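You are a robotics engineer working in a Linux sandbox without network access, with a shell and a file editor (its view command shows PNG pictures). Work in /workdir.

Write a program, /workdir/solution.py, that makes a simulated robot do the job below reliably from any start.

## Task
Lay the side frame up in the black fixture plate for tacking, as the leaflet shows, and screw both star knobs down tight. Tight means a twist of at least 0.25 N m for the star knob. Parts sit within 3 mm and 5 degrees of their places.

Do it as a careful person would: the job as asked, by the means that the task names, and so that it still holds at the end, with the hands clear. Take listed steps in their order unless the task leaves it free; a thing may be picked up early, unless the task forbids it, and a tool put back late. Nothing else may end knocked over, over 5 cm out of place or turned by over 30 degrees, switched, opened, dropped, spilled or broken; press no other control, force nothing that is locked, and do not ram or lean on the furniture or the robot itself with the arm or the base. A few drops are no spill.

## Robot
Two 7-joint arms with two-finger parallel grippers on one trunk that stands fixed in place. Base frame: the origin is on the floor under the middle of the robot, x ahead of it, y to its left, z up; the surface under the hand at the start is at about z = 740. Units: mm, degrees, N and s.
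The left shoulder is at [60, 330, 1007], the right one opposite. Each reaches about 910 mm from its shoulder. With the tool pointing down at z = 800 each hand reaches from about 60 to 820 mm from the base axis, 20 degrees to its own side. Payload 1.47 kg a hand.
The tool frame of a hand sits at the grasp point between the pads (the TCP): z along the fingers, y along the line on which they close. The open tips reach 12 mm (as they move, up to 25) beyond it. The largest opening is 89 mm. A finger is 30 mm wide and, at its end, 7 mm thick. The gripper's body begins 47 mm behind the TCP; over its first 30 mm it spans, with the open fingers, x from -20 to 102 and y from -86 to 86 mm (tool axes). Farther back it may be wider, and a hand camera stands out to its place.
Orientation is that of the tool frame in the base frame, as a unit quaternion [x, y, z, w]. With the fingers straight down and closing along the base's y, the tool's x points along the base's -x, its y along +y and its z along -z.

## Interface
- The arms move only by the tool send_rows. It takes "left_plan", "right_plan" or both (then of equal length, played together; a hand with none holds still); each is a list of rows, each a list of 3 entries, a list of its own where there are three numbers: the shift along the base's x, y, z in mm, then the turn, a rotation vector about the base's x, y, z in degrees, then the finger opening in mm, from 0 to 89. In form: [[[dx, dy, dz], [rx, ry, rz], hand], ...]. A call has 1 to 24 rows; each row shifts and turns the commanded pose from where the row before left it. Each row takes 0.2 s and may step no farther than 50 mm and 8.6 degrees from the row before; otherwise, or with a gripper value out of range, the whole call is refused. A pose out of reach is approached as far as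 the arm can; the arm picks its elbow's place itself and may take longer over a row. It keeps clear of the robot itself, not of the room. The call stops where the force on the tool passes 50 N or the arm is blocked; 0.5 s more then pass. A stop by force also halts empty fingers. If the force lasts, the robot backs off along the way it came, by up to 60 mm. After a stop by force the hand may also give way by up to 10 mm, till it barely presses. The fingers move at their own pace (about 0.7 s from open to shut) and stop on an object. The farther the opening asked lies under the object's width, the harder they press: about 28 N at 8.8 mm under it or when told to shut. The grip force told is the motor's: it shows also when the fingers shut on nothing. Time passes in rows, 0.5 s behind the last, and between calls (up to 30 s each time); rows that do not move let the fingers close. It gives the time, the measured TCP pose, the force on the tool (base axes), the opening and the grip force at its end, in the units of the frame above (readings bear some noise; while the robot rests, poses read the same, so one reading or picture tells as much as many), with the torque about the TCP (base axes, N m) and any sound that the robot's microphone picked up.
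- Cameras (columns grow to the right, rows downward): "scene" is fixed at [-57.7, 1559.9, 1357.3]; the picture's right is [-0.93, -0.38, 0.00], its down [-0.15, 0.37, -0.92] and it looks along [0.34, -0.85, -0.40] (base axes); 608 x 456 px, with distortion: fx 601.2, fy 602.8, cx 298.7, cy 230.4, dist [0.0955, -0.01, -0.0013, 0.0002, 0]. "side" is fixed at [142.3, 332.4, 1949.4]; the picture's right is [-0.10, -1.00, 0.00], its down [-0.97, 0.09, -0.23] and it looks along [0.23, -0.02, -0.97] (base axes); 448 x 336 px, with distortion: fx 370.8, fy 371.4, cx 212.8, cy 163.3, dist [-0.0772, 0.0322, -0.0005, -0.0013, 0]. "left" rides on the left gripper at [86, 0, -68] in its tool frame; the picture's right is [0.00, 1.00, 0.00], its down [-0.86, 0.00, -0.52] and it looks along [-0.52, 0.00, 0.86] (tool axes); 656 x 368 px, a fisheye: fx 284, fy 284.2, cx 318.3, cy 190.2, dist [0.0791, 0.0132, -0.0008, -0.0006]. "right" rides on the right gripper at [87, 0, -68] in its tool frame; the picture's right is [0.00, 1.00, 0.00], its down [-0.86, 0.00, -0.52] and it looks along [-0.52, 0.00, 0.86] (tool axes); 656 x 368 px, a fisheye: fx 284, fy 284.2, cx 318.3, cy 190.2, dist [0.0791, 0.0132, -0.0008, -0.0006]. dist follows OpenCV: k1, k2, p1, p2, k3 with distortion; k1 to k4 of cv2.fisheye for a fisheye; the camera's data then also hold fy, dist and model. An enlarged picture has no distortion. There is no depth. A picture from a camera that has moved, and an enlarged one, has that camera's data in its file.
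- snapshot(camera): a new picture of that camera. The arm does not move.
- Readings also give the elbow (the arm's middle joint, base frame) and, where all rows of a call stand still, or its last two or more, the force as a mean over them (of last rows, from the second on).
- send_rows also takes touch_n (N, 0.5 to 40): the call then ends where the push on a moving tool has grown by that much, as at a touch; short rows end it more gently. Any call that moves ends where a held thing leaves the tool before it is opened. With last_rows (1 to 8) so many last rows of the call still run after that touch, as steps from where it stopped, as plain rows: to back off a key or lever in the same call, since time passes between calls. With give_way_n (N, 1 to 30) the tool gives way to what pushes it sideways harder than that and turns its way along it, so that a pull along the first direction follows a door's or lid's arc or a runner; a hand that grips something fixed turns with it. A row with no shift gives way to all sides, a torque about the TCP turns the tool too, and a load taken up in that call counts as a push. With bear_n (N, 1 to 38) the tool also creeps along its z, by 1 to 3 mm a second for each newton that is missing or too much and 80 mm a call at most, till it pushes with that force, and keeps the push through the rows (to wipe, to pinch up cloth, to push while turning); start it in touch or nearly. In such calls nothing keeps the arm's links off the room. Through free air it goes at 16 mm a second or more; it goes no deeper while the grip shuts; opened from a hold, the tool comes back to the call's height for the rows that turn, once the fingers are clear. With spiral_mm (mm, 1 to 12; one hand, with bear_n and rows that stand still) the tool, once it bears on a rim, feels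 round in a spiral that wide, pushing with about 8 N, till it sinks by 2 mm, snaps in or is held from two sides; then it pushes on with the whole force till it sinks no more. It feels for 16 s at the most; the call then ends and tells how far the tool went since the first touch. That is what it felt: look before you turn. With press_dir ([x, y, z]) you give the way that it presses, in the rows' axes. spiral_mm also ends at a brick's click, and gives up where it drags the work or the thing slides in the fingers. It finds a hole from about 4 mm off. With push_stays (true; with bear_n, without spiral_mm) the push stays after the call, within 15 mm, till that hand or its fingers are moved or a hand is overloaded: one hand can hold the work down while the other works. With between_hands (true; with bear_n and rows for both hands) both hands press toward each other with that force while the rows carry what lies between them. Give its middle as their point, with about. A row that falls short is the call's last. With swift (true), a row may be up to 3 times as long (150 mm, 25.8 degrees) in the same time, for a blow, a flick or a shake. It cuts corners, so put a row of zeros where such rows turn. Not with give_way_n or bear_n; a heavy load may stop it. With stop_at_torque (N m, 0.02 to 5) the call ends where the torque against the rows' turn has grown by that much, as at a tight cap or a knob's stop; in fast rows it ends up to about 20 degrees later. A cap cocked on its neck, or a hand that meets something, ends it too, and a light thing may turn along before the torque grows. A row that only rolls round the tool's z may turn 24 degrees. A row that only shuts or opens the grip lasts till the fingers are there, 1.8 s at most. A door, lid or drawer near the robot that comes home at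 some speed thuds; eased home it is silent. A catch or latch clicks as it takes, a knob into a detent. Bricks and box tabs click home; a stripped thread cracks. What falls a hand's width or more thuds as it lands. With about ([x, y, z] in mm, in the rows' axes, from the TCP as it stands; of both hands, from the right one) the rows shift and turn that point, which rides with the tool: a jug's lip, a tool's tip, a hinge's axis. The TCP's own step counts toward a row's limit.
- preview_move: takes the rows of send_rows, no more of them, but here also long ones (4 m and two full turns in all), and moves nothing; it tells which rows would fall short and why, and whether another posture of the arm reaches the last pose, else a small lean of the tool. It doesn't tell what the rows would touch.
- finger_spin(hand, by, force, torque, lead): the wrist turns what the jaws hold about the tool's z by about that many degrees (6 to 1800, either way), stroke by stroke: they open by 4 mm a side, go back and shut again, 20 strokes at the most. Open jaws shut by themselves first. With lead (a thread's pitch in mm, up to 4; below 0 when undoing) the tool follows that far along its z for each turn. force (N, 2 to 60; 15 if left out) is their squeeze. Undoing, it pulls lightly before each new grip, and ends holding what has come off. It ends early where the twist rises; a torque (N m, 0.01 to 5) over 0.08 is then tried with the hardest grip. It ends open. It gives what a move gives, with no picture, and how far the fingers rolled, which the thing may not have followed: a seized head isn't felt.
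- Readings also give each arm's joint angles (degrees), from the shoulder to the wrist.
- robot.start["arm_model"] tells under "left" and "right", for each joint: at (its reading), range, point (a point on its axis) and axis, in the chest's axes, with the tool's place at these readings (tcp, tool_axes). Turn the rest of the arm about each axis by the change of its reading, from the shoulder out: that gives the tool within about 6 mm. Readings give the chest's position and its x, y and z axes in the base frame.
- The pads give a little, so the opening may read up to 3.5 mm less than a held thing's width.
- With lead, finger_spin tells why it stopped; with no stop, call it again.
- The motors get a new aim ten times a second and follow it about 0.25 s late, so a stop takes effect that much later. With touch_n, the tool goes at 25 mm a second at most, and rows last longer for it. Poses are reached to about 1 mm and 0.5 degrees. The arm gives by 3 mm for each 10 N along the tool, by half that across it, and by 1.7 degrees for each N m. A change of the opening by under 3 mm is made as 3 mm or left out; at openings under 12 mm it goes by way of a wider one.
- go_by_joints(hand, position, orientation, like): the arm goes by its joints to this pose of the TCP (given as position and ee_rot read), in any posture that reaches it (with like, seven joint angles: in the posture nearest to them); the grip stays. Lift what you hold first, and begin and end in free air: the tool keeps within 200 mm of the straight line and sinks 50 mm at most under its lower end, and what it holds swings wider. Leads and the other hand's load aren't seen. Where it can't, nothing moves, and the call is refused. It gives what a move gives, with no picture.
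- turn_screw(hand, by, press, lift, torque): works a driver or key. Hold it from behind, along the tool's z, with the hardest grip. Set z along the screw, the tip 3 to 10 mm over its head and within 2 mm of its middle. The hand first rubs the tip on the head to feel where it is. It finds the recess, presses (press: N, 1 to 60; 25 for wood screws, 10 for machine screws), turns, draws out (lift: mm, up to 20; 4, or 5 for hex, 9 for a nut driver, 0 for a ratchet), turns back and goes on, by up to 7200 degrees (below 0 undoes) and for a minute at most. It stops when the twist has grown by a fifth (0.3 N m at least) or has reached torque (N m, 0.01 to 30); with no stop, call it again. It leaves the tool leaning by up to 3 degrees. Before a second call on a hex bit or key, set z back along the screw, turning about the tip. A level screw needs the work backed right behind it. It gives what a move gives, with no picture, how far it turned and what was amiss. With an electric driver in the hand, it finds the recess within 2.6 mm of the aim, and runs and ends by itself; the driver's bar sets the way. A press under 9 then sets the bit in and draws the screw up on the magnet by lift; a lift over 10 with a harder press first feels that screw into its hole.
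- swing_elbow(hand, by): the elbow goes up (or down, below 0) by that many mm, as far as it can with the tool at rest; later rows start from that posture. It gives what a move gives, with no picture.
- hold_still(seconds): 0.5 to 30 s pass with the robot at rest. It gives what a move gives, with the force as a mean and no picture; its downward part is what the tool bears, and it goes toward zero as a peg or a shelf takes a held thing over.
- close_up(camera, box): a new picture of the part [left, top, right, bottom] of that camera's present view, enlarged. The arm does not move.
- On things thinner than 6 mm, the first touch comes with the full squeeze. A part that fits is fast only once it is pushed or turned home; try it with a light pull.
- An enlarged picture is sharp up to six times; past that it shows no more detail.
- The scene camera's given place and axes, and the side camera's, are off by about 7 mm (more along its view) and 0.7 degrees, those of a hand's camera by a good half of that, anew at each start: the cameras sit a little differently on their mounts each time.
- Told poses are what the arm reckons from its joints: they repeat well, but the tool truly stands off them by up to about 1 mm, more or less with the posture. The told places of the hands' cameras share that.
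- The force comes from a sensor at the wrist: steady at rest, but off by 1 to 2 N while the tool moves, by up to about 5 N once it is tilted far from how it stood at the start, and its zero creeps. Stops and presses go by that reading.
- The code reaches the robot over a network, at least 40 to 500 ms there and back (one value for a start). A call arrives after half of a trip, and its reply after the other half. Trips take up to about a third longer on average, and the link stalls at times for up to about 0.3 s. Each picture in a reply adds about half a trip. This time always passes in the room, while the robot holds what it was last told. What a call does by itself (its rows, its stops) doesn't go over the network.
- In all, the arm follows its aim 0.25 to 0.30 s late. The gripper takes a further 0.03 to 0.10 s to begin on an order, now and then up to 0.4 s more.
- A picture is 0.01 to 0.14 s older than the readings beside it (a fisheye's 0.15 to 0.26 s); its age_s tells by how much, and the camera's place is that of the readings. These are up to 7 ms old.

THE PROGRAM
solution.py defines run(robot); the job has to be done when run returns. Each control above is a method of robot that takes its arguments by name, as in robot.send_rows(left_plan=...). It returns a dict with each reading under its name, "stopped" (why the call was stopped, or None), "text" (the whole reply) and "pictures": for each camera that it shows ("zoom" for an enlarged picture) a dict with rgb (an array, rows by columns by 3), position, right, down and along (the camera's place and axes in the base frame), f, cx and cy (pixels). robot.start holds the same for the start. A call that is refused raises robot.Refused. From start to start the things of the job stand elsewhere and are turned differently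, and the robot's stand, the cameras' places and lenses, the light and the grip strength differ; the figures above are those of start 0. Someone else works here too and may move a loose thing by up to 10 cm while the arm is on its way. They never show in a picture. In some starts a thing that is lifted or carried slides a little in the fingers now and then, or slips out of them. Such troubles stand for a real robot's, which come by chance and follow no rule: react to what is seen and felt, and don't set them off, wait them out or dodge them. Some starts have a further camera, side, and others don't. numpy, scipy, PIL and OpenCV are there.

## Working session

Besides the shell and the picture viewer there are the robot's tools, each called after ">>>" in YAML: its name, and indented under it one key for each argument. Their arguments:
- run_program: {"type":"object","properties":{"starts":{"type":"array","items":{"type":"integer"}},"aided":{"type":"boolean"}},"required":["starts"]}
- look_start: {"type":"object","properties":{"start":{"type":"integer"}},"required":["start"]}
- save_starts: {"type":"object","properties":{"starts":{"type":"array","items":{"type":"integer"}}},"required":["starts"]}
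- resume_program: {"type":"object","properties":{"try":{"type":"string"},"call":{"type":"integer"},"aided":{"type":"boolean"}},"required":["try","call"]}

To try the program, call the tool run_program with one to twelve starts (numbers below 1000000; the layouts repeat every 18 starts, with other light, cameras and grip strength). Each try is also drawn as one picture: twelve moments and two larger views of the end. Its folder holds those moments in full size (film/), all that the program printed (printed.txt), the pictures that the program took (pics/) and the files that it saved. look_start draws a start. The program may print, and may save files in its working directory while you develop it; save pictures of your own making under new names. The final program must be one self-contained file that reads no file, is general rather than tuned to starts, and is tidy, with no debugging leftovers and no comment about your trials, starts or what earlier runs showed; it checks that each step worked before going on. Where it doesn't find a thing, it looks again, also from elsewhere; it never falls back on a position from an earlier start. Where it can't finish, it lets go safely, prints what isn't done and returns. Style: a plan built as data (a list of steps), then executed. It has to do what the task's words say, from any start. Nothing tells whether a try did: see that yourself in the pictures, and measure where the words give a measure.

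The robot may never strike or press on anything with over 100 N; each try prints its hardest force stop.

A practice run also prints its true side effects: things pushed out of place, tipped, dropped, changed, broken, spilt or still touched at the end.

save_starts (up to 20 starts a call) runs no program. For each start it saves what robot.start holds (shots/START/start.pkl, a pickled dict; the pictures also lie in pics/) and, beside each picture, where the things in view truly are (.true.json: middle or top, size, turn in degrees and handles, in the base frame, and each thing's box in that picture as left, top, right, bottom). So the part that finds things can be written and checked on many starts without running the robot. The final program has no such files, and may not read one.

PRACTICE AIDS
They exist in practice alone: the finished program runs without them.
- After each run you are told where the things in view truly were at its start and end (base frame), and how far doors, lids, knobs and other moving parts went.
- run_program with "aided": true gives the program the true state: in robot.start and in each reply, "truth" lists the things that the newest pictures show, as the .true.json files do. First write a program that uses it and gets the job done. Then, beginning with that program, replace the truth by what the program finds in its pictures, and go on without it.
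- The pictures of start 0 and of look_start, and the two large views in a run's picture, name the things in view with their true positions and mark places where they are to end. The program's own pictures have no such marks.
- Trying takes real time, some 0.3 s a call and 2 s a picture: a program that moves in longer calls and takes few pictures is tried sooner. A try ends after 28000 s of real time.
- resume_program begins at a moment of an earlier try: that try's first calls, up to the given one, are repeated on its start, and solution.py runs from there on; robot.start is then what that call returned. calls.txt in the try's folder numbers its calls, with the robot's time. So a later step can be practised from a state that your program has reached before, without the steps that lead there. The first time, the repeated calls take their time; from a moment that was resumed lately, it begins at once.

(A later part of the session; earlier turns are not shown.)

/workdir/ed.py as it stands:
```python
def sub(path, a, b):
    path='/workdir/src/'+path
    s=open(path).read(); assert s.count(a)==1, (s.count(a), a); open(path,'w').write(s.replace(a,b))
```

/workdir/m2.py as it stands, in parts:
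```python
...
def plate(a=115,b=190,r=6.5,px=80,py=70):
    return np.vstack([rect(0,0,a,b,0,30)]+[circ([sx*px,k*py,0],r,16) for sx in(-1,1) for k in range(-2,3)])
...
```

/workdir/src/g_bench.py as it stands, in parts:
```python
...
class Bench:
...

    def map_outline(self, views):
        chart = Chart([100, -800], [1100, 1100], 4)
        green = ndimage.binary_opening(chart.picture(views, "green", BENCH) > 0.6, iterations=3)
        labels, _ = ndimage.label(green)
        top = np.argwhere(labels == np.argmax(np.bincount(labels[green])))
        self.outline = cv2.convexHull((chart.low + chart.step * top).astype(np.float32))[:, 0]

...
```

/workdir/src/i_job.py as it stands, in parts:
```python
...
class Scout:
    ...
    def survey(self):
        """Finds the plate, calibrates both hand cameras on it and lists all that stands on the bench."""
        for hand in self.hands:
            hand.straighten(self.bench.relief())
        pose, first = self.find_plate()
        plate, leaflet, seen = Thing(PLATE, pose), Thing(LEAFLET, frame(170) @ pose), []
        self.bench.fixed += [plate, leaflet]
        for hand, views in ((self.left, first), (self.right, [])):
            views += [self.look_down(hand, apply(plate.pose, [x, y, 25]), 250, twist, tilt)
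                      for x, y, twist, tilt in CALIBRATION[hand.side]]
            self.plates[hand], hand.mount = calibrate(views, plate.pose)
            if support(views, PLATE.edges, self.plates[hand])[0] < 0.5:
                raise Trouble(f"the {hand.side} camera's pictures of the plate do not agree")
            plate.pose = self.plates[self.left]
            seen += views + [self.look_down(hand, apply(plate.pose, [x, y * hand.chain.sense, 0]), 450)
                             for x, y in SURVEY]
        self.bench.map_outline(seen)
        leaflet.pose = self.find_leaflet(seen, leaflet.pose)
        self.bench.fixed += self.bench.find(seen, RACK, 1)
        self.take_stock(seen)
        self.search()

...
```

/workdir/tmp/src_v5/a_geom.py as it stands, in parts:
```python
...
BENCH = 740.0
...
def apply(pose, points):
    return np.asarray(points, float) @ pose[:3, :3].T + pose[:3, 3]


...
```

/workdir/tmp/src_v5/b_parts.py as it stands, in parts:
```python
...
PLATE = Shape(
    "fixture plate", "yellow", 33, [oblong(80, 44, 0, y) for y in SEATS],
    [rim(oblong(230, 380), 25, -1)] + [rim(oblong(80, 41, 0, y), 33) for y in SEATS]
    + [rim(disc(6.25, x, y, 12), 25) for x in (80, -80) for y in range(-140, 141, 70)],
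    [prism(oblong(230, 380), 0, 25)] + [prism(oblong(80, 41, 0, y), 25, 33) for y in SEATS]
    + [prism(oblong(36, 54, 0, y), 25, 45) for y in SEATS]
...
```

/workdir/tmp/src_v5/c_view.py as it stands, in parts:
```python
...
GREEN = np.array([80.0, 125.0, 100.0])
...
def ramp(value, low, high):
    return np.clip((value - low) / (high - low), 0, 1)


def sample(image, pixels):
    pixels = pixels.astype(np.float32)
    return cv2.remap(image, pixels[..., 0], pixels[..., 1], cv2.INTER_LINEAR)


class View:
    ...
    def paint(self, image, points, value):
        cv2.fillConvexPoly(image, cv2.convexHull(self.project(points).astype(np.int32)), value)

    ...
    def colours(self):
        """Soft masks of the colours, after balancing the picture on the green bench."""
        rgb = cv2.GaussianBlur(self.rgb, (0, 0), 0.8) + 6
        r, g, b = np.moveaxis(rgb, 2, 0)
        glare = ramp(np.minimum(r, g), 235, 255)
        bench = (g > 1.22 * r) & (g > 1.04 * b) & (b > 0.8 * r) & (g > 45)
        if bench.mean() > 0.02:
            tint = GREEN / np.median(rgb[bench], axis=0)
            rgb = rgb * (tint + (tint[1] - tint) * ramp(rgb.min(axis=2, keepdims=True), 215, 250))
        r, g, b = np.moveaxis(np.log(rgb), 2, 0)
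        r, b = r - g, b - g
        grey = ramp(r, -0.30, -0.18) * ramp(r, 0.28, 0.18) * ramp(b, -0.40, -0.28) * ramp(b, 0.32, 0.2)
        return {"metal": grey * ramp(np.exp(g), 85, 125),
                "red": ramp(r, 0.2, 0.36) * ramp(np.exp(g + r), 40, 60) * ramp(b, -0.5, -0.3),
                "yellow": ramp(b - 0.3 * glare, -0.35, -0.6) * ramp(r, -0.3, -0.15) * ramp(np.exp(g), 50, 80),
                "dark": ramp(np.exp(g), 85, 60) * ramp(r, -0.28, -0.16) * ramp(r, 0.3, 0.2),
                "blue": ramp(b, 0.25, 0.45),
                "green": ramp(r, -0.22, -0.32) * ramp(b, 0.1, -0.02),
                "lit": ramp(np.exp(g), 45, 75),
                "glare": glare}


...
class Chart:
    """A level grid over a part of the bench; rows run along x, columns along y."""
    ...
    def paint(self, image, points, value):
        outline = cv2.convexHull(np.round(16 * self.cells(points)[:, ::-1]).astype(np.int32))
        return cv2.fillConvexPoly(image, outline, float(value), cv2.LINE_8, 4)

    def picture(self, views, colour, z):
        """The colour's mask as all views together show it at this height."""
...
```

```bash
cd /workdir && cat src/h_plan.py; cat t32.py t33.py dev.py
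```

```text
# ---------------------------------------------------------------- the plan

@dataclass(eq=False)
class Part:
    """How a kind of part is taken where it stands flat."""
    shape: Shape
    width: float           # between the pads
    spots: list            # (cost, x, y, height of the fingertips, yaw of the tool) in its own frame
    tilts: tuple
    entry: float = 0.0     # how far above its place it first meets the pin, stud or hole
    gives: tuple = ()      # (cost, yaw, roll): turns that the shutting fingers may give it
    slack: float = 0.0     # how much farther than other parts it can slide down between the pads

    @cached_property
    def grips(self):
        """(cost, the tool's pose in the part's frame, the part's pose when it is set down); the first is wanted."""
        grips, back = [], frame(z=15 - fingertip(self.width))
        for (cost, x, y, low, yaw), tilt in product(self.spots, self.tilts):
            z = low + 15 * (np.cos(np.radians(tilt)) + abs(np.sin(np.radians(tilt))))
            grips.append((cost + abs(tilt) / 3 + 3 * (tilt < 0), pointing_down(x, y, z, yaw, tilt) @ back, np.eye(4)))
        return grips

    def reaches(self, grip):
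        """The poses from which the shutting fingers bring the part into this grip, each with a cost."""
        tip = frame(*apply(grip, [0, 0, fingertip(self.width)]), heading(grip))
        for cost, yaw, roll in ((0, 0, 0), *self.gives):
            lift = (self.width / 2 + 10) * abs(np.sin(np.radians(roll)))
            yield cost, frame(z=lift, yaw=yaw) @ tip @ frame(roll=roll) @ inverse(tip) @ grip


@dataclass(eq=False)
class Pinch(Part):
    """How a part is taken where it lies tipped; a spot is (cost, x, y, z, yaw, roll) between the pads."""
    tilts: tuple = tuple(range(-170, 180, 10))
    leans: tuple = (0, 20, 40)     # how far from upright it may be set down
    depths: tuple = (12, 7, 3)     # how far the fingertips reach beyond the spot
    sides: tuple = (0, 10, -10)    # how far the pads' middle lies beside it

    @cached_property
    def grips(self):
        grips, tip, hand = [], fingertip(self.width), hand_cloud(self.width, self.width + 6)
        for (cost, *spot, yaw, roll), tilt, depth, side in product(self.spots, self.tilts, self.depths, self.sides):
            grip = frame(*spot, yaw, roll=roll) @ DOWN @ frame(pitch=tilt) @ frame(side, 0, depth - tip)
            x, y, z = apply(inverse(grip), self.shape.points).T
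            cost += max(self.depths) - depth + abs(side) / 2
            if np.any((abs(x) < 17) & (z < tip + 1) & (abs(y) > self.width / 2 + 2.5) | (abs(x) < 115) & (z < -42)):
                continue
            slant = np.degrees(np.arccos(np.clip(-grip[2, 2], -1, 1)))
            for left in self.leans:
                rest = nudge(np.r_[0, 0, 0, left * unit(np.cross(UP, grip[:3, 2]))])
                rest = raised(rest, -apply(rest, self.shape.corners)[:, 2].min())
                if abs(slant - left) < 52 and apply(rest @ grip, hand)[:, 2].min() > 1.5:
                    grips.append((cost + abs(slant - left) / 8 + left / 2, grip, rest))
                    break
        return grips


def along(low, *offsets):
    """Spots along a part's x axis; a positive offset leaves its middle on the camera's side."""
    return [(cost, offset, 0, low, 0) for cost, offset in ((0, 0), *offsets)]


def across(z, offsets=(0,), yaws=(0,), rolls=(0,)):
    return [(abs(x) / 3, x, 0, z, yaw, roll) for x, yaw, roll in product(offsets, yaws, rolls)]


ROLLS = ((14, 0, 10), (14, 0, -10))
PINS = Part(PIN, 10, [(0, 0, 0, 38, 0), (3, 0, 0, 47, 0)], (0, 15, -15, 27, -27, 38), 18, slack=18)
RAILS = Part(RAIL, 40, along(18, (8, 15), (8, -15)), (0, 12, -12, 24), 58, ROLLS)
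TUBES = Part(TUBE, 40, along(20, (1, -22), (2, 22), (6, -36)), (0, 12, -12, 24, -24), 40, ROLLS)
GUSSETS = Part(GUSSET, 4, [(abs(y) / 5, 31.9, y, 5.5, yaw) for y in (0, 15, -15) for yaw in (90, -90)],
               (0, 10, -10, 20, -20), 18)
BARS = Part(BAR, 22, along(2.5, (8, 18), (10, -18), (18, 35), (35, 55)), (0, 10, -10, 20, -20, 30, 40), 36, ROLLS)
COLLARS = Part(COLLAR, 25, along(2.5, (4, 7), (4, -7), (12, 10), (12, -10)), (0, 10, -10, 19, -19, -27), 22)
KNOBS = Part(KNOB, 38.3, along(4, (4, 6), (4, -6)), (0, 10, -10, 20, -20, -28), 0,
             ((4, 12, 0), (4, -12, 0), (7, 22, 0), (7, -22, 0)))
HANDLING = {part.shape: part for part in (PINS, RAILS, TUBES, GUSSETS, BARS, COLLARS, KNOBS)}

PINCHES = [Pinch(PIN, 22, across(22), leans=(0, 97)),
           Pinch(PIN, 10, [(z / 8, 0, 0, z, 0, 0) for z in (35, 45, 55, 70)], leans=(0, 97)),
           Pinch(PIN, 12, [(10, 0, 0, 8, 0, 0)], leans=(97,)),
           Pinch(RAIL, 40, across(20, (0, 20, -20, 40, -40), rolls=(0, 90)), depths=(4, -2, -8), sides=(0,)),
           Pinch(TUBE, 40, across(20, (0, 20, -20, 40, -40), rolls=(0, 90)), depths=(4, -2, -8), sides=(0,)),
           Pinch(GUSSET, 4, [(abs(y) / 5, 31.9, y, 18, yaw, 0) for y in (0, 20, -20) for yaw in (90, -90)]),
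           Pinch(BAR, 22, across(7, (0, 20, -20, 40, -40, 60, -60)), depths=(8, 4, 1), sides=(0,)),
           Pinch(BAR, 14, across(7, (0, 20, -20, 40, -40), rolls=(90,)), depths=(4, 0, -4), sides=(0,)),
           Pinch(COLLAR, 25, across(6)),
           Pinch(COLLAR, 12, across(6, rolls=(90,)), sides=(0,)),
           Pinch(KNOB, 40, across(17, yaws=(0, 30)), leans=(0, 15, 48, 90))]


@dataclass(eq=False)
class Step:
    """A part goes to its place in the plate's frame; a knob is then screwed down by travel."""
    part: Part
    place: np.ndarray
    travel: float = 0.0

    def __str__(self):
        return f"{self.part.shape.name} ({self.place[0, 3]:.0f}, {self.place[1, 3]:.0f})"


PLAN = ([Step(PINS, frame(80 * x, 140 * y, 7)) for x, y in CORNERS]
        + [Step(RAILS, frame(x, 0, 33, 90)) for x in (80, -80)]
        + [Step(TUBES, frame(0, y, 33)) for y in SEATS]
        + [Step(GUSSETS, frame(80 * x, 140 * y, 73, np.degrees(np.arctan2(-y, -x)))) for x, y in CORNERS]
        + [Step(BARS, frame(0, y, 73)) for y in STUDS]
        + [Step(COLLARS, frame(0, y, 87)) for y in STUDS]
        + [Step(KNOBS, frame(0, y, 109), travel=10) for y in STUDS])
# The gussets can still swing on their pins, so they are looked over once more at the end.
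LOOK_OVER = [step for step in PLAN if step.part is GUSSETS]
# Large parts are looked for first, so that their ends and corners are not taken for small ones.
STOCK = {part: sum(step.part is part for step in PLAN) for part in (RAILS, TUBES, GUSSETS, BARS, COLLARS, KNOBS, PINS)}


# ---------------------------------------------------------------- ways to take and lay a part

CROWDING = {-1: np.inf, 0: 40, 1.5: 14, 3: 5, 6: 1.5, 9: 0, 21: 0}  # the cost of a margin round the fingers
AWKWARD = 22  # the cost from which a detour may pay
DETOUR = 14
DRAG = 120


@dataclass
class Move:
    """One way to take a thing and bring it to a seat."""
    cost: float
    hand: Hand
    thing: Thing
    part: Part                # None if the thing is not gripped, but dragged
    reach: np.ndarray         # the tool's pose in the thing's frame, as it lies
    grip: np.ndarray          # the same, once it is held
    opening: float
    seat: np.ndarray          # the thing's pose when it is let go; for a mere pick, relative to what it stands on
    release: float = 0.0
    step: Step = None         # the step that it completes, unless it only sets the thing aside


def cheapest(moves):
    return min(filter(None, moves), key=lambda move: move.cost, default=None)


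def cost_of(move):
    return move.cost if move else np.inf


def finger_room(part, tool, relief):
    """The cost of opening and shutting the fingers at this pose, and the opening to use."""
    return min((extra + CROWDING[relief.room(apply(tool, hand_cloud(part.width, part.width + play)))],
                part.width + play) for extra, play in ((0, 11), (4, 6)))


def alike(shape, pose):
    """All the poses in which the thing would look the same."""
    return [pose @ frame(yaw=yaw) for yaw in np.arange(0, 360, shape.period or 15)]


def backed_off(tool):
    """The pose just above the tool's from which it can come down without moving across the pads."""
    way = UP - tool[2, 1] * tool[:3, 1]
    return frame(*25 * way / way[2]) @ tool


def can_work_at(hand, tool, relief):
    """Whether the hand reaches this pose, and can open wide above it."""
    lift = relief.lift(apply(tool, hand_cloud(Hand.WIDE)))
    return lift < 130 < hand.chain.headroom(tool) and hand.chain.solve(tool) is not None


def picks(hand, thing, relief, centred=False):
    """The ways for this hand to take the thing, the cheapest first."""
    shape, moves = thing.shape, []
    parts = [part for part in PINCHES if part.shape is shape] if thing.tipped else [HANDLING[shape]]
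    grips = [(part, cost + extra, reach, grip, rest) for part in parts for cost, grip, rest in part.grips
             for extra, reach in part.reaches(grip)
             if not (centred and lean(grip) + apart(grip, np.eye(4)) > 1)]
    for (part, cost, reach, grip, rest), turn in product(grips, alike(shape, np.eye(4))):
        tool = thing.pose @ turn @ reach
        if tool[2, 2] < -0.52 and abs(tool[2, 1]) < 0.45 and hand.chain.headroom(tool) > 130:
            crowding, opening = finger_room(part, tool, relief)
            cost += crowding + abs(hand.chain.roll_for(tool)) / 100
            cost += thing.tipped * (lean(tool) / 8 + 30 * abs(tool[2, 1]))
            cost += DETOUR * sum(distance(tool, snag) < 35 for snag in hand.snags)
            moves.append(Move(cost, hand, thing, part, turn @ reach, grip, opening, rest))
    return (move for move in sorted(moves, key=cost_of)
            if move.cost < np.inf and can_work_at(hand, thing.pose @ move.reach, relief))


def best_move(hand, thing, places, relief, step=None):
    """The cheapest way for this hand to bring the thing to one of the places, or None."""
    to_screw, chain, best = bool(step and step.travel), hand.chain, None
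    for pick in islice(picks(hand, thing, relief, to_screw), 400):
        if pick.cost >= cost_of(best):
            break
        roll = 130 * chain.sense if to_screw else chain.roll_for(thing.pose @ pick.reach)
        for place in places:
            seat = place @ pick.seat
            tool = seat @ pick.grip
            cost = pick.cost + abs(chain.roll_for(tool) - roll) / (10 if to_screw else 150)
            if not step:  # a part that stays tipped is best taken up again if it points across the arm
                cost += apart(seat, thing.pose) / 100 + 30 * abs(seat[:2, 2] @ unit(seat[:2, 3] - chain.shoulder[:2]))
            if cost < cost_of(best) and chain.headroom(tool) > 130:
                crowding, release = finger_room(pick.part, tool, relief)
                if cost + crowding < cost_of(best) and can_work_at(hand, tool, relief):
                    best = replace(pick, cost=cost + crowding, seat=seat, release=release, step=step)
    return best


def drags(hand, thing, relief, opening=6):
    """Ways to slide the thing off with the fingertips on top of it, the shortest first."""
    body, (x, y, _) = apply(thing.pose, thing.shape.points), apply(thing.pose, thing.shape.middle)
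    z = body[np.argsort(np.linalg.norm(body[:, :2] - [x, y], axis=1))[:16], 2].max()

    def is_free(tool):
        return relief.room(apply(tool, hand_cloud(opening))) >= 0

    tools = [pointing_down(x, y, z, yaw, tilt) @ frame(15 * np.sign(tilt), 0, -fingertip(opening))
             for tilt, yaw in product((0, 15, -15, 30, -30), range(0, 360, 15))]
    tools = [tool for tool in tools if is_free(tool) and can_work_at(hand, tool, relief)]
    for length, way in product((30, 55, 90, 140), range(0, 360, 15)):
        shifts = [frame(*along * frame(yaw=way)[:2, 0]) for along in range(5, length + 1, 5)]
        seat = shifts[-1] @ thing.pose
        if within(relief.outline, seat[:3, 3]) > 50 and all(
                np.all(relief.height(apply(shift, body)) < body[:, 2] + 3) for shift in shifts):
            for tool in sorted(tools, key=lambda tool: abs(wrap(heading(tool) - way, 180)) + lean(tool)):
                if all(is_free(shift @ tool) for shift in shifts) and can_work_at(hand, shifts[-1] @ tool, relief):
                    reach = inverse(thing.pose) @ tool
                    yield Move(DRAG + length / 10, hand, thing, None, reach, reach, opening, seat)
                    break
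exec(open('/workdir/dev.py').read())
ims=[]
for run in sys.argv[1:]:
    b=pickle.load(open(f'runs/{run}/bench.pkl','rb'))
    V=load(run)[:16]; vs=[mk(x,b['mounts'][0 if k<9 else 1]) for k,x in enumerate(V)]
    chart = Chart([100, -800], [1100, 1100], 4)
    g=chart.picture(vs,"green",BENCH); ims.append(np.hstack([g,ndimage.binary_opening(g>0.6,iterations=3)]))
    for v in vs[6:9]+vs[13:16]:
        rgb = cv2.GaussianBlur(v.rgb, (0, 0), 0.8) + 6; r,g,b_=np.moveaxis(rgb,2,0)
        bench = (g > 1.22 * r) & (g > 1.04 * b_) & (b_ > 0.8 * r) & (g > 45)
        loose = (g > 1.08 * r) & (g > 1.04 * b_) & (g > 45)
        print(round(bench.mean(),2), np.median(rgb[bench],axis=0), round(loose.mean(),2), np.median(rgb[loose],axis=0), round(float(v.colours['green'].mean()),2))
cv2.imwrite('tmp/a.png',255*np.vstack(ims))
import pickle,glob,json,cv2,numpy as np,os
np.set_printoptions(precision=2,suppress=True,linewidth=170)
def proj(p,pts):
    R=np.array([p['right'],p['down'],p['along']]); l=(np.array(pts,float)-p['position'])@R.T
    K=np.array([[p['f'],0,p['cx']],[0,p.get('fy',p['f']),p['cy']],[0,0,1]])
    px=cv2.fisheye.distortPoints((l[:,:2]/l[:,2:])[None],K,np.array(p['dist'],float)[:4])[0]
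    return px,l[:,2]>50
def col(p,pts):
    px,ok=proj(p,pts); h,w=p['rgb'].shape[:2]; px=np.round(px).astype(int)
    ok&=(px[:,0]>5)&(px[:,0]<w-5)&(px[:,1]>5)&(px[:,1]<h-130)
    im=cv2.GaussianBlur(p['rgb'].astype(np.float32),(0,0),0.8)+6
    return im[px[ok,1],px[ok,0]]
def ch(c): c=np.log(c); return np.stack([c[...,0]-c[...,1],c[...,2]-c[...,1]],-1)
rows=[]
for s in sorted(map(int,os.listdir('shots'))):
    st=pickle.load(open(f'shots/{s}/start.pkl','rb'))
    for side in ('left','right'):
        p=st['pictures'][side]; tr=json.load(open(f'shots/{s}/pics/000_{side}.true.json'))
        if isinstance(tr,dict): tr=tr.get('things',tr)
        b=col(p,[(x,y,740) for x in range(210,600,10) for y in range(-450,780,10)])
        c=ch(b); b=b[(c[:,0]<-0.05)&(b[:,1]>45)&(c[:,1]<0)]
        m=[]
        for t in tr:
            if 'rail' in t['name'] or 'tube' in t['name']:
                m.append(col(p,[np.add(t['centre'],[0,0,20])]))
        m=np.vstack(m) if m else np.zeros((0,3)); m=m[(m.max(axis=1)<250)&(m[:,1]>90)]
        mm=np.median(m,axis=0) if len(m) else np.full(3,np.nan)
        bb=np.median(b,axis=0) if len(b) else np.full(3,np.nan)
        rows.append([s,side=='right',len(b),bb[1],*ch(bb),len(m),mm[1],*ch(mm)])
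rows=np.array(rows); np.save('tmp/col.npy',rows)
r=rows[np.argsort(rows[:,4])]
print('start right n G r b | n G r b'); print(r[:6]); print(r[-14:])
for k in (3,4,5,7,8,9): print(k,np.nanpercentile(rows[:,k],[0,5,25,50,75,95,100]))
im=np.full((700,700,3),255,np.uint8); P=lambda r,b:(int(450+700*r),int(300-700*b))
for v in np.arange(-.6,.4,.1): cv2.line(im,P(v,-.6),P(v,.5),(220,220,220)); cv2.line(im,P(-.7,v),P(.4,v),(220,220,220))
cv2.line(im,P(0,-.6),P(0,.5),0); cv2.line(im,P(-.7,0),P(.4,0),0)
for x in rows:
    if np.isfinite(x[4]): cv2.circle(im,P(x[4],x[5]),3,(0,160,0),-1)
    if np.isfinite(x[8]): cv2.circle(im,P(x[8],x[9]),3,(200,0,0),-1); cv2.line(im,P(x[4],x[5]),P(x[8],x[9]),(200,200,160))
cv2.imwrite('tmp/a.png',im)
import pickle,glob,sys,time
for f in sorted(glob.glob('/workdir/src/[a-y]_*.py')): exec(compile(open(f).read(),f,'exec'))
from mont import mont
from tr import truth
np.set_printoptions(precision=2,suppress=True,linewidth=160)
def dec(p):
    p=dict(p)
    if p['rgb'].ndim<3: p['rgb']=cv2.imdecode(p['rgb'],1)
    return p
def draw(v,items,scale=1,crop=None):
    im=cv2.resize(v.rgb.astype(np.uint8)[:,:,::-1],None,fx=scale,fy=scale,interpolation=cv2.INTER_CUBIC)
    for sh,pose in items:
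        e=moved(pose,sh.edges if hasattr(sh,'edges') else sh); px,_,shown=v.trace(e); q,_,found=v.match(e,3)
        ok=found&(np.linalg.norm(q-px,axis=1)<1.2)
        for u,s,o in zip(px,shown,ok):
            if s: cv2.circle(im,tuple(int(round(x)) for x in ((u+.5)*scale-.5)*8),7,(255,0,255) if o else (0,255,255),-1,cv2.LINE_AA,3)
    if crop:
        c=v.project(apply(items[0][1],[0,0,getattr(items[0][0],'level',0)]))*scale
        im=cv2.getRectSubPix(im,(crop,crop),tuple(map(float,c)))
    return im
def xyy(p): return np.array([p[0,3],p[1,3],p[2,3],heading(p)])
def load(run,keep=True):
    V=[]
    with open(f'runs/{run}/views.pkl','rb') as f:
        while True:
            try: p,tool,op,mount=pickle.load(f)
            except EOFError: break
            V.append((p,tool,op,mount))
    return V
def mk(x,mount=None): return View(dec(x[0]),x[1],x[2],x[3] if mount is None else mount)
```

```bash
cd /workdir && cp -r src tmp/src_v6 && cat > tmp/e1.py <<'EOF'
from ed import sub
sub('c_view.py', '''        r, g, b = np.moveaxis(rgb, 2, 0)
        glare = ramp(np.minimum(r, g), 235, 255)
        bench = (g > 1.22 * r) & (g > 1.04 * b) & (b > 0.8 * r) & (g > 45)
        if bench.mean() > 0.02:
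            tint = GREEN / np.median(rgb[bench], axis=0)
            rgb = rgb * (tint + (tint[1] - tint) * ramp(rgb.min(axis=2, keepdims=True), 215, 250))
        r, g, b = np.moveaxis(np.log(rgb), 2, 0)
        r, b = r - g, b - g
        grey = ramp(r, -0.30, -0.18) * ramp(r, 0.28, 0.18) * ramp(b, -0.40, -0.28) * ramp(b, 0.32, 0.2)
        return {"metal": grey * ramp(np.exp(g), 85, 125),
                "red": ramp(r, 0.2, 0.36) * ramp(np.exp(g + r), 40, 60) * ramp(b, -0.5, -0.3),
                "yellow": ramp(b - 0.3 * glare, -0.35, -0.6) * ramp(r, -0.3, -0.15) * ramp(np.exp(g), 50, 80),
                "dark": ramp(np.exp(g), 85, 60) * ramp(r, -0.28, -0.16) * ramp(r, 0.3, 0.2),
                "blue": ramp(b, 0.25, 0.45),
                "green": ramp(r, -0.22, -0.32) * ramp(b, 0.1, -0.02),
                "lit": ramp(np.exp(g), 45, 75),
''', '''        glare = ramp(rgb[..., :2].min(axis=2), 235, 255)
        r, g, b = chroma(rgb)
        bench = (r + b < -0.33) & (r < -0.08) & (b < -0.02) & (b > -0.45) & (g > 45)
        if bench.mean() > 0.02:
            tint = GREEN / np.median(rgb[bench], axis=0)
            r, g, b = chroma(rgb * (tint + (tint[1] - tint) * ramp(rgb.min(axis=2, keepdims=True), 215, 250)))
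        grey = ramp(r, -0.30, -0.18) * ramp(r, 0.28, 0.18) * ramp(b, -0.40, -0.28) * ramp(b, 0.32, 0.2)
        return {"metal": grey * ramp(g, 85, 125),
                "red": ramp(r, 0.2, 0.36) * ramp(g * np.exp(r), 40, 60) * ramp(b, -0.5, -0.3),
                "yellow": ramp(b - 0.3 * glare, -0.35, -0.6) * ramp(r, -0.3, -0.15) * ramp(g, 50, 80),
                "dark": ramp(g, 85, 60) * ramp(r, -0.28, -0.16) * ramp(r, 0.3, 0.2),
                "blue": ramp(b, 0.25, 0.45),
                "green": ramp(r, -0.22, -0.32) * ramp(b, 0.1, -0.02),
                "lit": ramp(g, 45, 75),
''')
sub('c_view.py', '''def sample(image, pixels):''', '''def chroma(rgb):
    """The green channel, between the logarithms of red and of blue over it."""
    r, g, b = np.moveaxis(rgb, 2, 0)
    return np.log(r / g), g, np.log(b / g)


def sample(image, pixels):''')
sub('g_bench.py', '''    def map_outline(self, views):
        chart = Chart([100, -800], [1100, 1100], 4)
        green = ndimage.binary_opening(chart.picture(views, "green", BENCH) > 0.6, iterations=3)
        labels, _ = ndimage.label(green)
        top = np.argwhere(labels == np.argmax(np.bincount(labels[green])))
''', '''    def map_outline(self, views, plate):
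        """The bench's top is the green that reaches up to the plate."""
        chart = Chart([100, -800], [1100, 1100], 4)
        green = ndimage.binary_opening(chart.picture(views, "green", BENCH) > 0.6, iterations=3)
        labels, _ = ndimage.label(chart.paint(green.astype(np.uint8), apply(plate, 1.4 * PLATE.corners), 1))
        top = np.argwhere(green & (labels == np.argmax(np.bincount(labels[green]))))
''')
sub('i_job.py', 'self.bench.map_outline(seen)', 'self.bench.map_outline(seen, plate.pose)')
EOF
python3 tmp/e1.py; cat src/z_debug.py; ls runs | tail -70 | tr '\n' ' '; du -sh runs; df -h /workdir | tail -1
```

```text
# ---- development hooks (not part of the final program)
import pickle as _pk, traceback as _tb, os as _os
np.set_printoptions(precision=2, suppress=True, linewidth=200)
_log = open("trace.txt", "w", buffering=1)
_views = open("views.pkl", "wb")
_state = {"t": 0, "n": 0, "calls": 0}
def dbg(*a): print(f"[{_state['t']:.0f}|{_state['calls']}]", *a, file=_log)
def _p(p): return np.round(np.r_[p[:3, 3], heading(p), lean(p)], 1)
_note = Hand.note
def _n(h, r):
    _state["t"] = r.get("t", 0); _state["calls"] += 1; _state["text"] = r.get("text", "")
    try: return _note(h, r)
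    finally: dbg("    .", h.side[0], _p(h.pose), "J", np.round(h.joints).astype(int), "F", r[h.side + "_wrist_force"], "M", r[h.side + "_moment"], "gap", h.gap, (r.get("stopped") or "")[:90], *([f"SOUND {r[k]}" for k in r if "sound" in k and r[k]]))
Hand.note = _n
_drive = Hand.drive
def _d(h, poses):
    try: _drive(h, poses)
    except Trouble as e:
        dbg("DRIVE", e, "goal", _p(poses[-1]), "n", len(poses), h.chain.solve(poses[-1])); raise
Hand.drive = _d
_send = Hand.send
def _s(h, poses, **o):
    r = _send(h, poses, **o)
    if not r and "bear_n" not in o and distance(h.pose, poses[-1]) >= 5: dbg("SHORT", _p(poses[-1]), len(poses), repr(_state["text"][-200:]))
    return r
Hand.send = _s
_vi = View.__init__
def _v(v, picture, tool, opening, mount):
    _vi(v, picture, tool, opening, mount); _state["calls"] += 1
    p = dict(picture); p["rgb"] = None; p["call"] = _state["calls"] - 2
    p["rgb"] = cv2.imencode(".png", picture["rgb"])[1]
    v.number = _state["n"]; _state["n"] += 1
    _pk.dump((p, tool, opening, mount), _views); _views.flush(); dbg("VIEW", v.number)
View.__init__ = _v
def _wrap(cls, name, before=None, after=None):
    f = getattr(cls, name)
    def g(*a, **k):
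        x = before(*a, **k) if before else None
        r = f(*a, **k)
        if after: after(x, r, *a, **k)
        return r
    setattr(cls, name, staticmethod(g) if isinstance(cls.__dict__[name], staticmethod) else g)
def _six(m): return np.r_[m[:3, 3], turn_of(m)]
_fits = open("fits.pkl", "wb")
_fit = fit
def fit(views, edges, pose, spread, about=None):
    r = _fit(views, edges, pose, spread, about)
    who = _tb.extract_stack(limit=3)[-2].name
    if who in ("refit", "measure_slide", "sight"):
        a = pose if about is None else about
        name = [k for k, v in globals().items() if isinstance(v, Shape) and v.edges is edges][0]
        dbg("FIT", who, name, "view", views[0].number, "d", _six(inverse(a) @ r @ inverse(pose) @ a), "sup", np.array(support(views, edges, r)))
        _pk.dump((who, name, views[0].number, pose, r, spread, about), _fits); _fits.flush()
    return r
_wrap(Job, "carry_out", lambda j, s: dbg("STEP", s))
_ti = Trouble.__init__
def _t(e, m, *a): Exception.__init__(e, m); dbg("TROUBLE", m)
Trouble.__init__ = _t
def _m(j, r): dbg("MOVE", r.thing.shape.name, r.hand.side, "direct" if r.step else "ASIDE", round(r.cost, 1), "pick", _p(r.thing.pose @ r.reach), r.opening, "put", _p(r.seat @ r.grip), r.release)
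_wrap(Job, "pick", _m)
_wrap(Job, "drag", lambda j, r: dbg("DRAG", r.thing.shape.name, r.hand.side, _p(r.thing.pose), "to", _p(r.seat), "tool", _p(r.thing.pose @ r.reach)))
_wrap(Hand, "lower", None, lambda x, r, h, seat: dbg("LOWER", h.part.shape.name, r, "off", _six(inverse(seat) @ h.pose @ h.held)))
_wrap(Hand, "screw_down", lambda *a: _state["calls"], lambda x, r, h, f: dbg("SCREW", _state["calls"] - x, h.pose[2, 3] - f))
def _state_dump(j):
    dbg("SURVEY", [_p(p) for p in j.plates.values()], [h.mount for h in j.hands], {s.name: n for s, n in j.missing().items()})
    _pk.dump(dict(fixed=[(t.shape.name, t.pose) for t in j.bench.fixed], loose=[(t.shape.name, t.pose) for t in j.bench.loose], outline=j.bench.outline,
                  plates=list(j.plates.values()), mounts=[h.mount for h in j.hands], start={k: v for k, v in j.left.robot.start.items() if k != "pictures"}), open("bench.pkl", "wb"))
_wrap(Scout, "survey", None, lambda x, r, j: _state_dump(j))
_scores = []
_examine = examine
def examine(*a):
    r = _examine(*a); _scores.append(round(float(r[0]), 2)); return r
_wrap(Bench, "find", lambda *a: _scores.clear(), lambda x, r, b, v, s, *a: dbg("FIND", s.name, [tuple(np.round(_p(t.pose)[[0, 1, 3]]).tolist()) for t in r], sorted(_scores)[::-1][:6]))
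_wrap(Bench, "strike_off", lambda b, v: list(b.loose), lambda x, r, b, v: [dbg("STRUCK", t.shape.name, _p(t.pose)) for t in x if t not in b.loose])
def _truth(r):
    tr = r.get("truth")
    if isinstance(tr, dict): tr = tr.get("things", tr)
    return tr
_look = Hand.look
class _Spy:
    def __init__(s, r): s.__dict__["r"] = r
    def __getattr__(s, n):
        f = getattr(s.r, n)
        if n != "close_up": return f
        def g(**k):
            r = f(**k); _state["truth"] = _truth(r); return r
        return g
_fallen = open("fallen.pkl", "wb")
_any = fit_any_pose
def _ff(b, views, shape, spot): _state["things"] = [(t.shape.name, t.pose) for t in b.fixed + b.loose]; _state["outline"] = b.outline
_wrap(Bench, "find_fallen", _ff)
def fit_any_pose(views, masks, shape, relief, centre):
    pose, s = _any(views, masks, shape, relief, centre)
    mid = apply(pose, shape.middle); tr = _state.get("truth") or []
    t = min(tr, key=lambda t: np.linalg.norm(np.array(t["centre"]) - mid), default={})
    dbg("ANY", shape.name, [v.number for v in views], "spot", centre, "sure", round(s, 2), "mid", mid, "z", pose[:3, 2], "truth", t.get("name"), t.get("centre"), t.get("tilt"))
    _pk.dump((shape.name, [v.number for v in views], centre, _state["things"], _state["outline"], pose, s, tr), _fallen); _fallen.flush()
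    return pose, s
DROP = 0
DROP2 = 0.35
_lower = Hand.lower
def _lw(h, seat):
    key = ("seat", _state.get("step"))
    if key not in _dropped:
        _dropped.add(key)
        if _rng.random() < DROP2:
            name = h.part.shape.name; h.send([raised(h.pose, _rng.uniform(0, 12)) @ frame(*_rng.normal(size=2) * 0.7)]); h.release(h.part.width + 8)
            dbg("INJECTED at seat", name, _p(h.pose))
            raise Lost(f"the {name} was dropped over its seat for a test", h.pose)
    return _lower(h, seat)
Hand.lower = _lw
TUBE_OFF = 0
KNOB_OFF = 4.5
def _off(j, h, seat):
    key = ("off", _state.get("step"))
    if h.part is KNOBS and KNOB_OFF and key not in _dropped:
        _dropped.add(key); h.held = h.held @ frame(yaw=_rng.uniform(0, 360)) @ frame(KNOB_OFF); h.held[:3, :3] = DOWN[:3, :3]; dbg("OFFSET knob", h.held[:3, 3])
    if h.part is TUBES and TUBE_OFF:
        d = TUBE_OFF * _rng.choice([-1, 1]); h.held = h.held @ frame(-d); dbg("OFFSET", d * seat[0, 0])
_wrap(Job, "put", _off)
_wrap(Hand, "is_fast", lambda h: h.pose[2, 3], lambda x, r, h: dbg("FAST", r, round(h.pose[2, 3] - x, 1)))
_wrap(Hand, "bearing_side", None, lambda x, r, h: dbg("BEARS", r))
_wrap(Bench, "strange_spot", None, lambda x, r, b, v, s, c, but: dbg("SPOT", s.name, [w.number for w in v], r))
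_rng = np.random.default_rng()
_dropped = set()
_drive2 = Hand.drive
def _dd(h, poses):
    key = _state.get("step")
    if h.part and len(poses) > 6 and key not in _dropped and _tb.extract_stack(limit=2)[0].name == "travel":
        _dropped.add(key)
        if _rng.random() < DROP:
            legs = zip([h.pose] + poses, poses); poses = [p for a, b in legs for p in h.line(a, b)]
            n = int(_rng.integers(1, len(poses))); name = h.part.shape.name
            if n > 8: _drive2(h, poses[:n - 8]); poses = poses[n - 8:]; n = 8
            seq = poses[:n + 2]; w = h.part.width
            rows = [[(b[:3, 3] - a[:3, 3]).tolist(), turn_of(b @ inverse(a)).tolist(), float(h.opening if k < n - 2 else w + 8)] for k, (a, b) in enumerate(zip([h.pose] + seq, seq))]
            h.part = None; h.opening = w + 8
            h.note(h.robot.send_rows(**{h.side + "_plan": rows}))
            dbg("INJECTED", name, _p(h.pose))
            raise Lost(f"the {name} was dropped for a test", h.pose)
    _drive2(h, poses)
Hand.drive = _dd
_wrap(Job, "carry_out", lambda j, s: _state.update(step=s))
_run = run
def run(robot):
    try: _run(_Spy(robot))
    except Exception:
        dbg(_tb.format_exc()); print("CRASH", _tb.format_exc()[-400:])
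008_start6 008_start7 008_start8 009_start18 009_start22 010_start22 011_start22 011_start27 011_start28 011_start29 011_start30 011_start31 012_start18 013_start0 013_start1 013_start2 013_start3 014_start0 015_start0 016_start1 016_start2 016_start4 016_start5 016_start6 016_start7 017_start1 017_start2 017_start3 017_start4 017_start5 017_start7 018_start10 018_start11 018_start2 018_start3 018_start8 018_start9 019_start12 019_start13 019_start14 019_start15 019_start16 019_start17 020_start36 020_start38 020_start42 020_start49 020_start50 020_start52 021_start49 021_start50 022_start42 022_start43 022_start51 022_start55 022_start57 022_start62 023_start40 023_start41 023_start45 023_start46 023_start47 024_start41 024_start45 025_start39 025_start40 025_start44 025_start45 025_start48 025_start53 11G	runs
/dev/vda        252G   13G   70G  15% /
```

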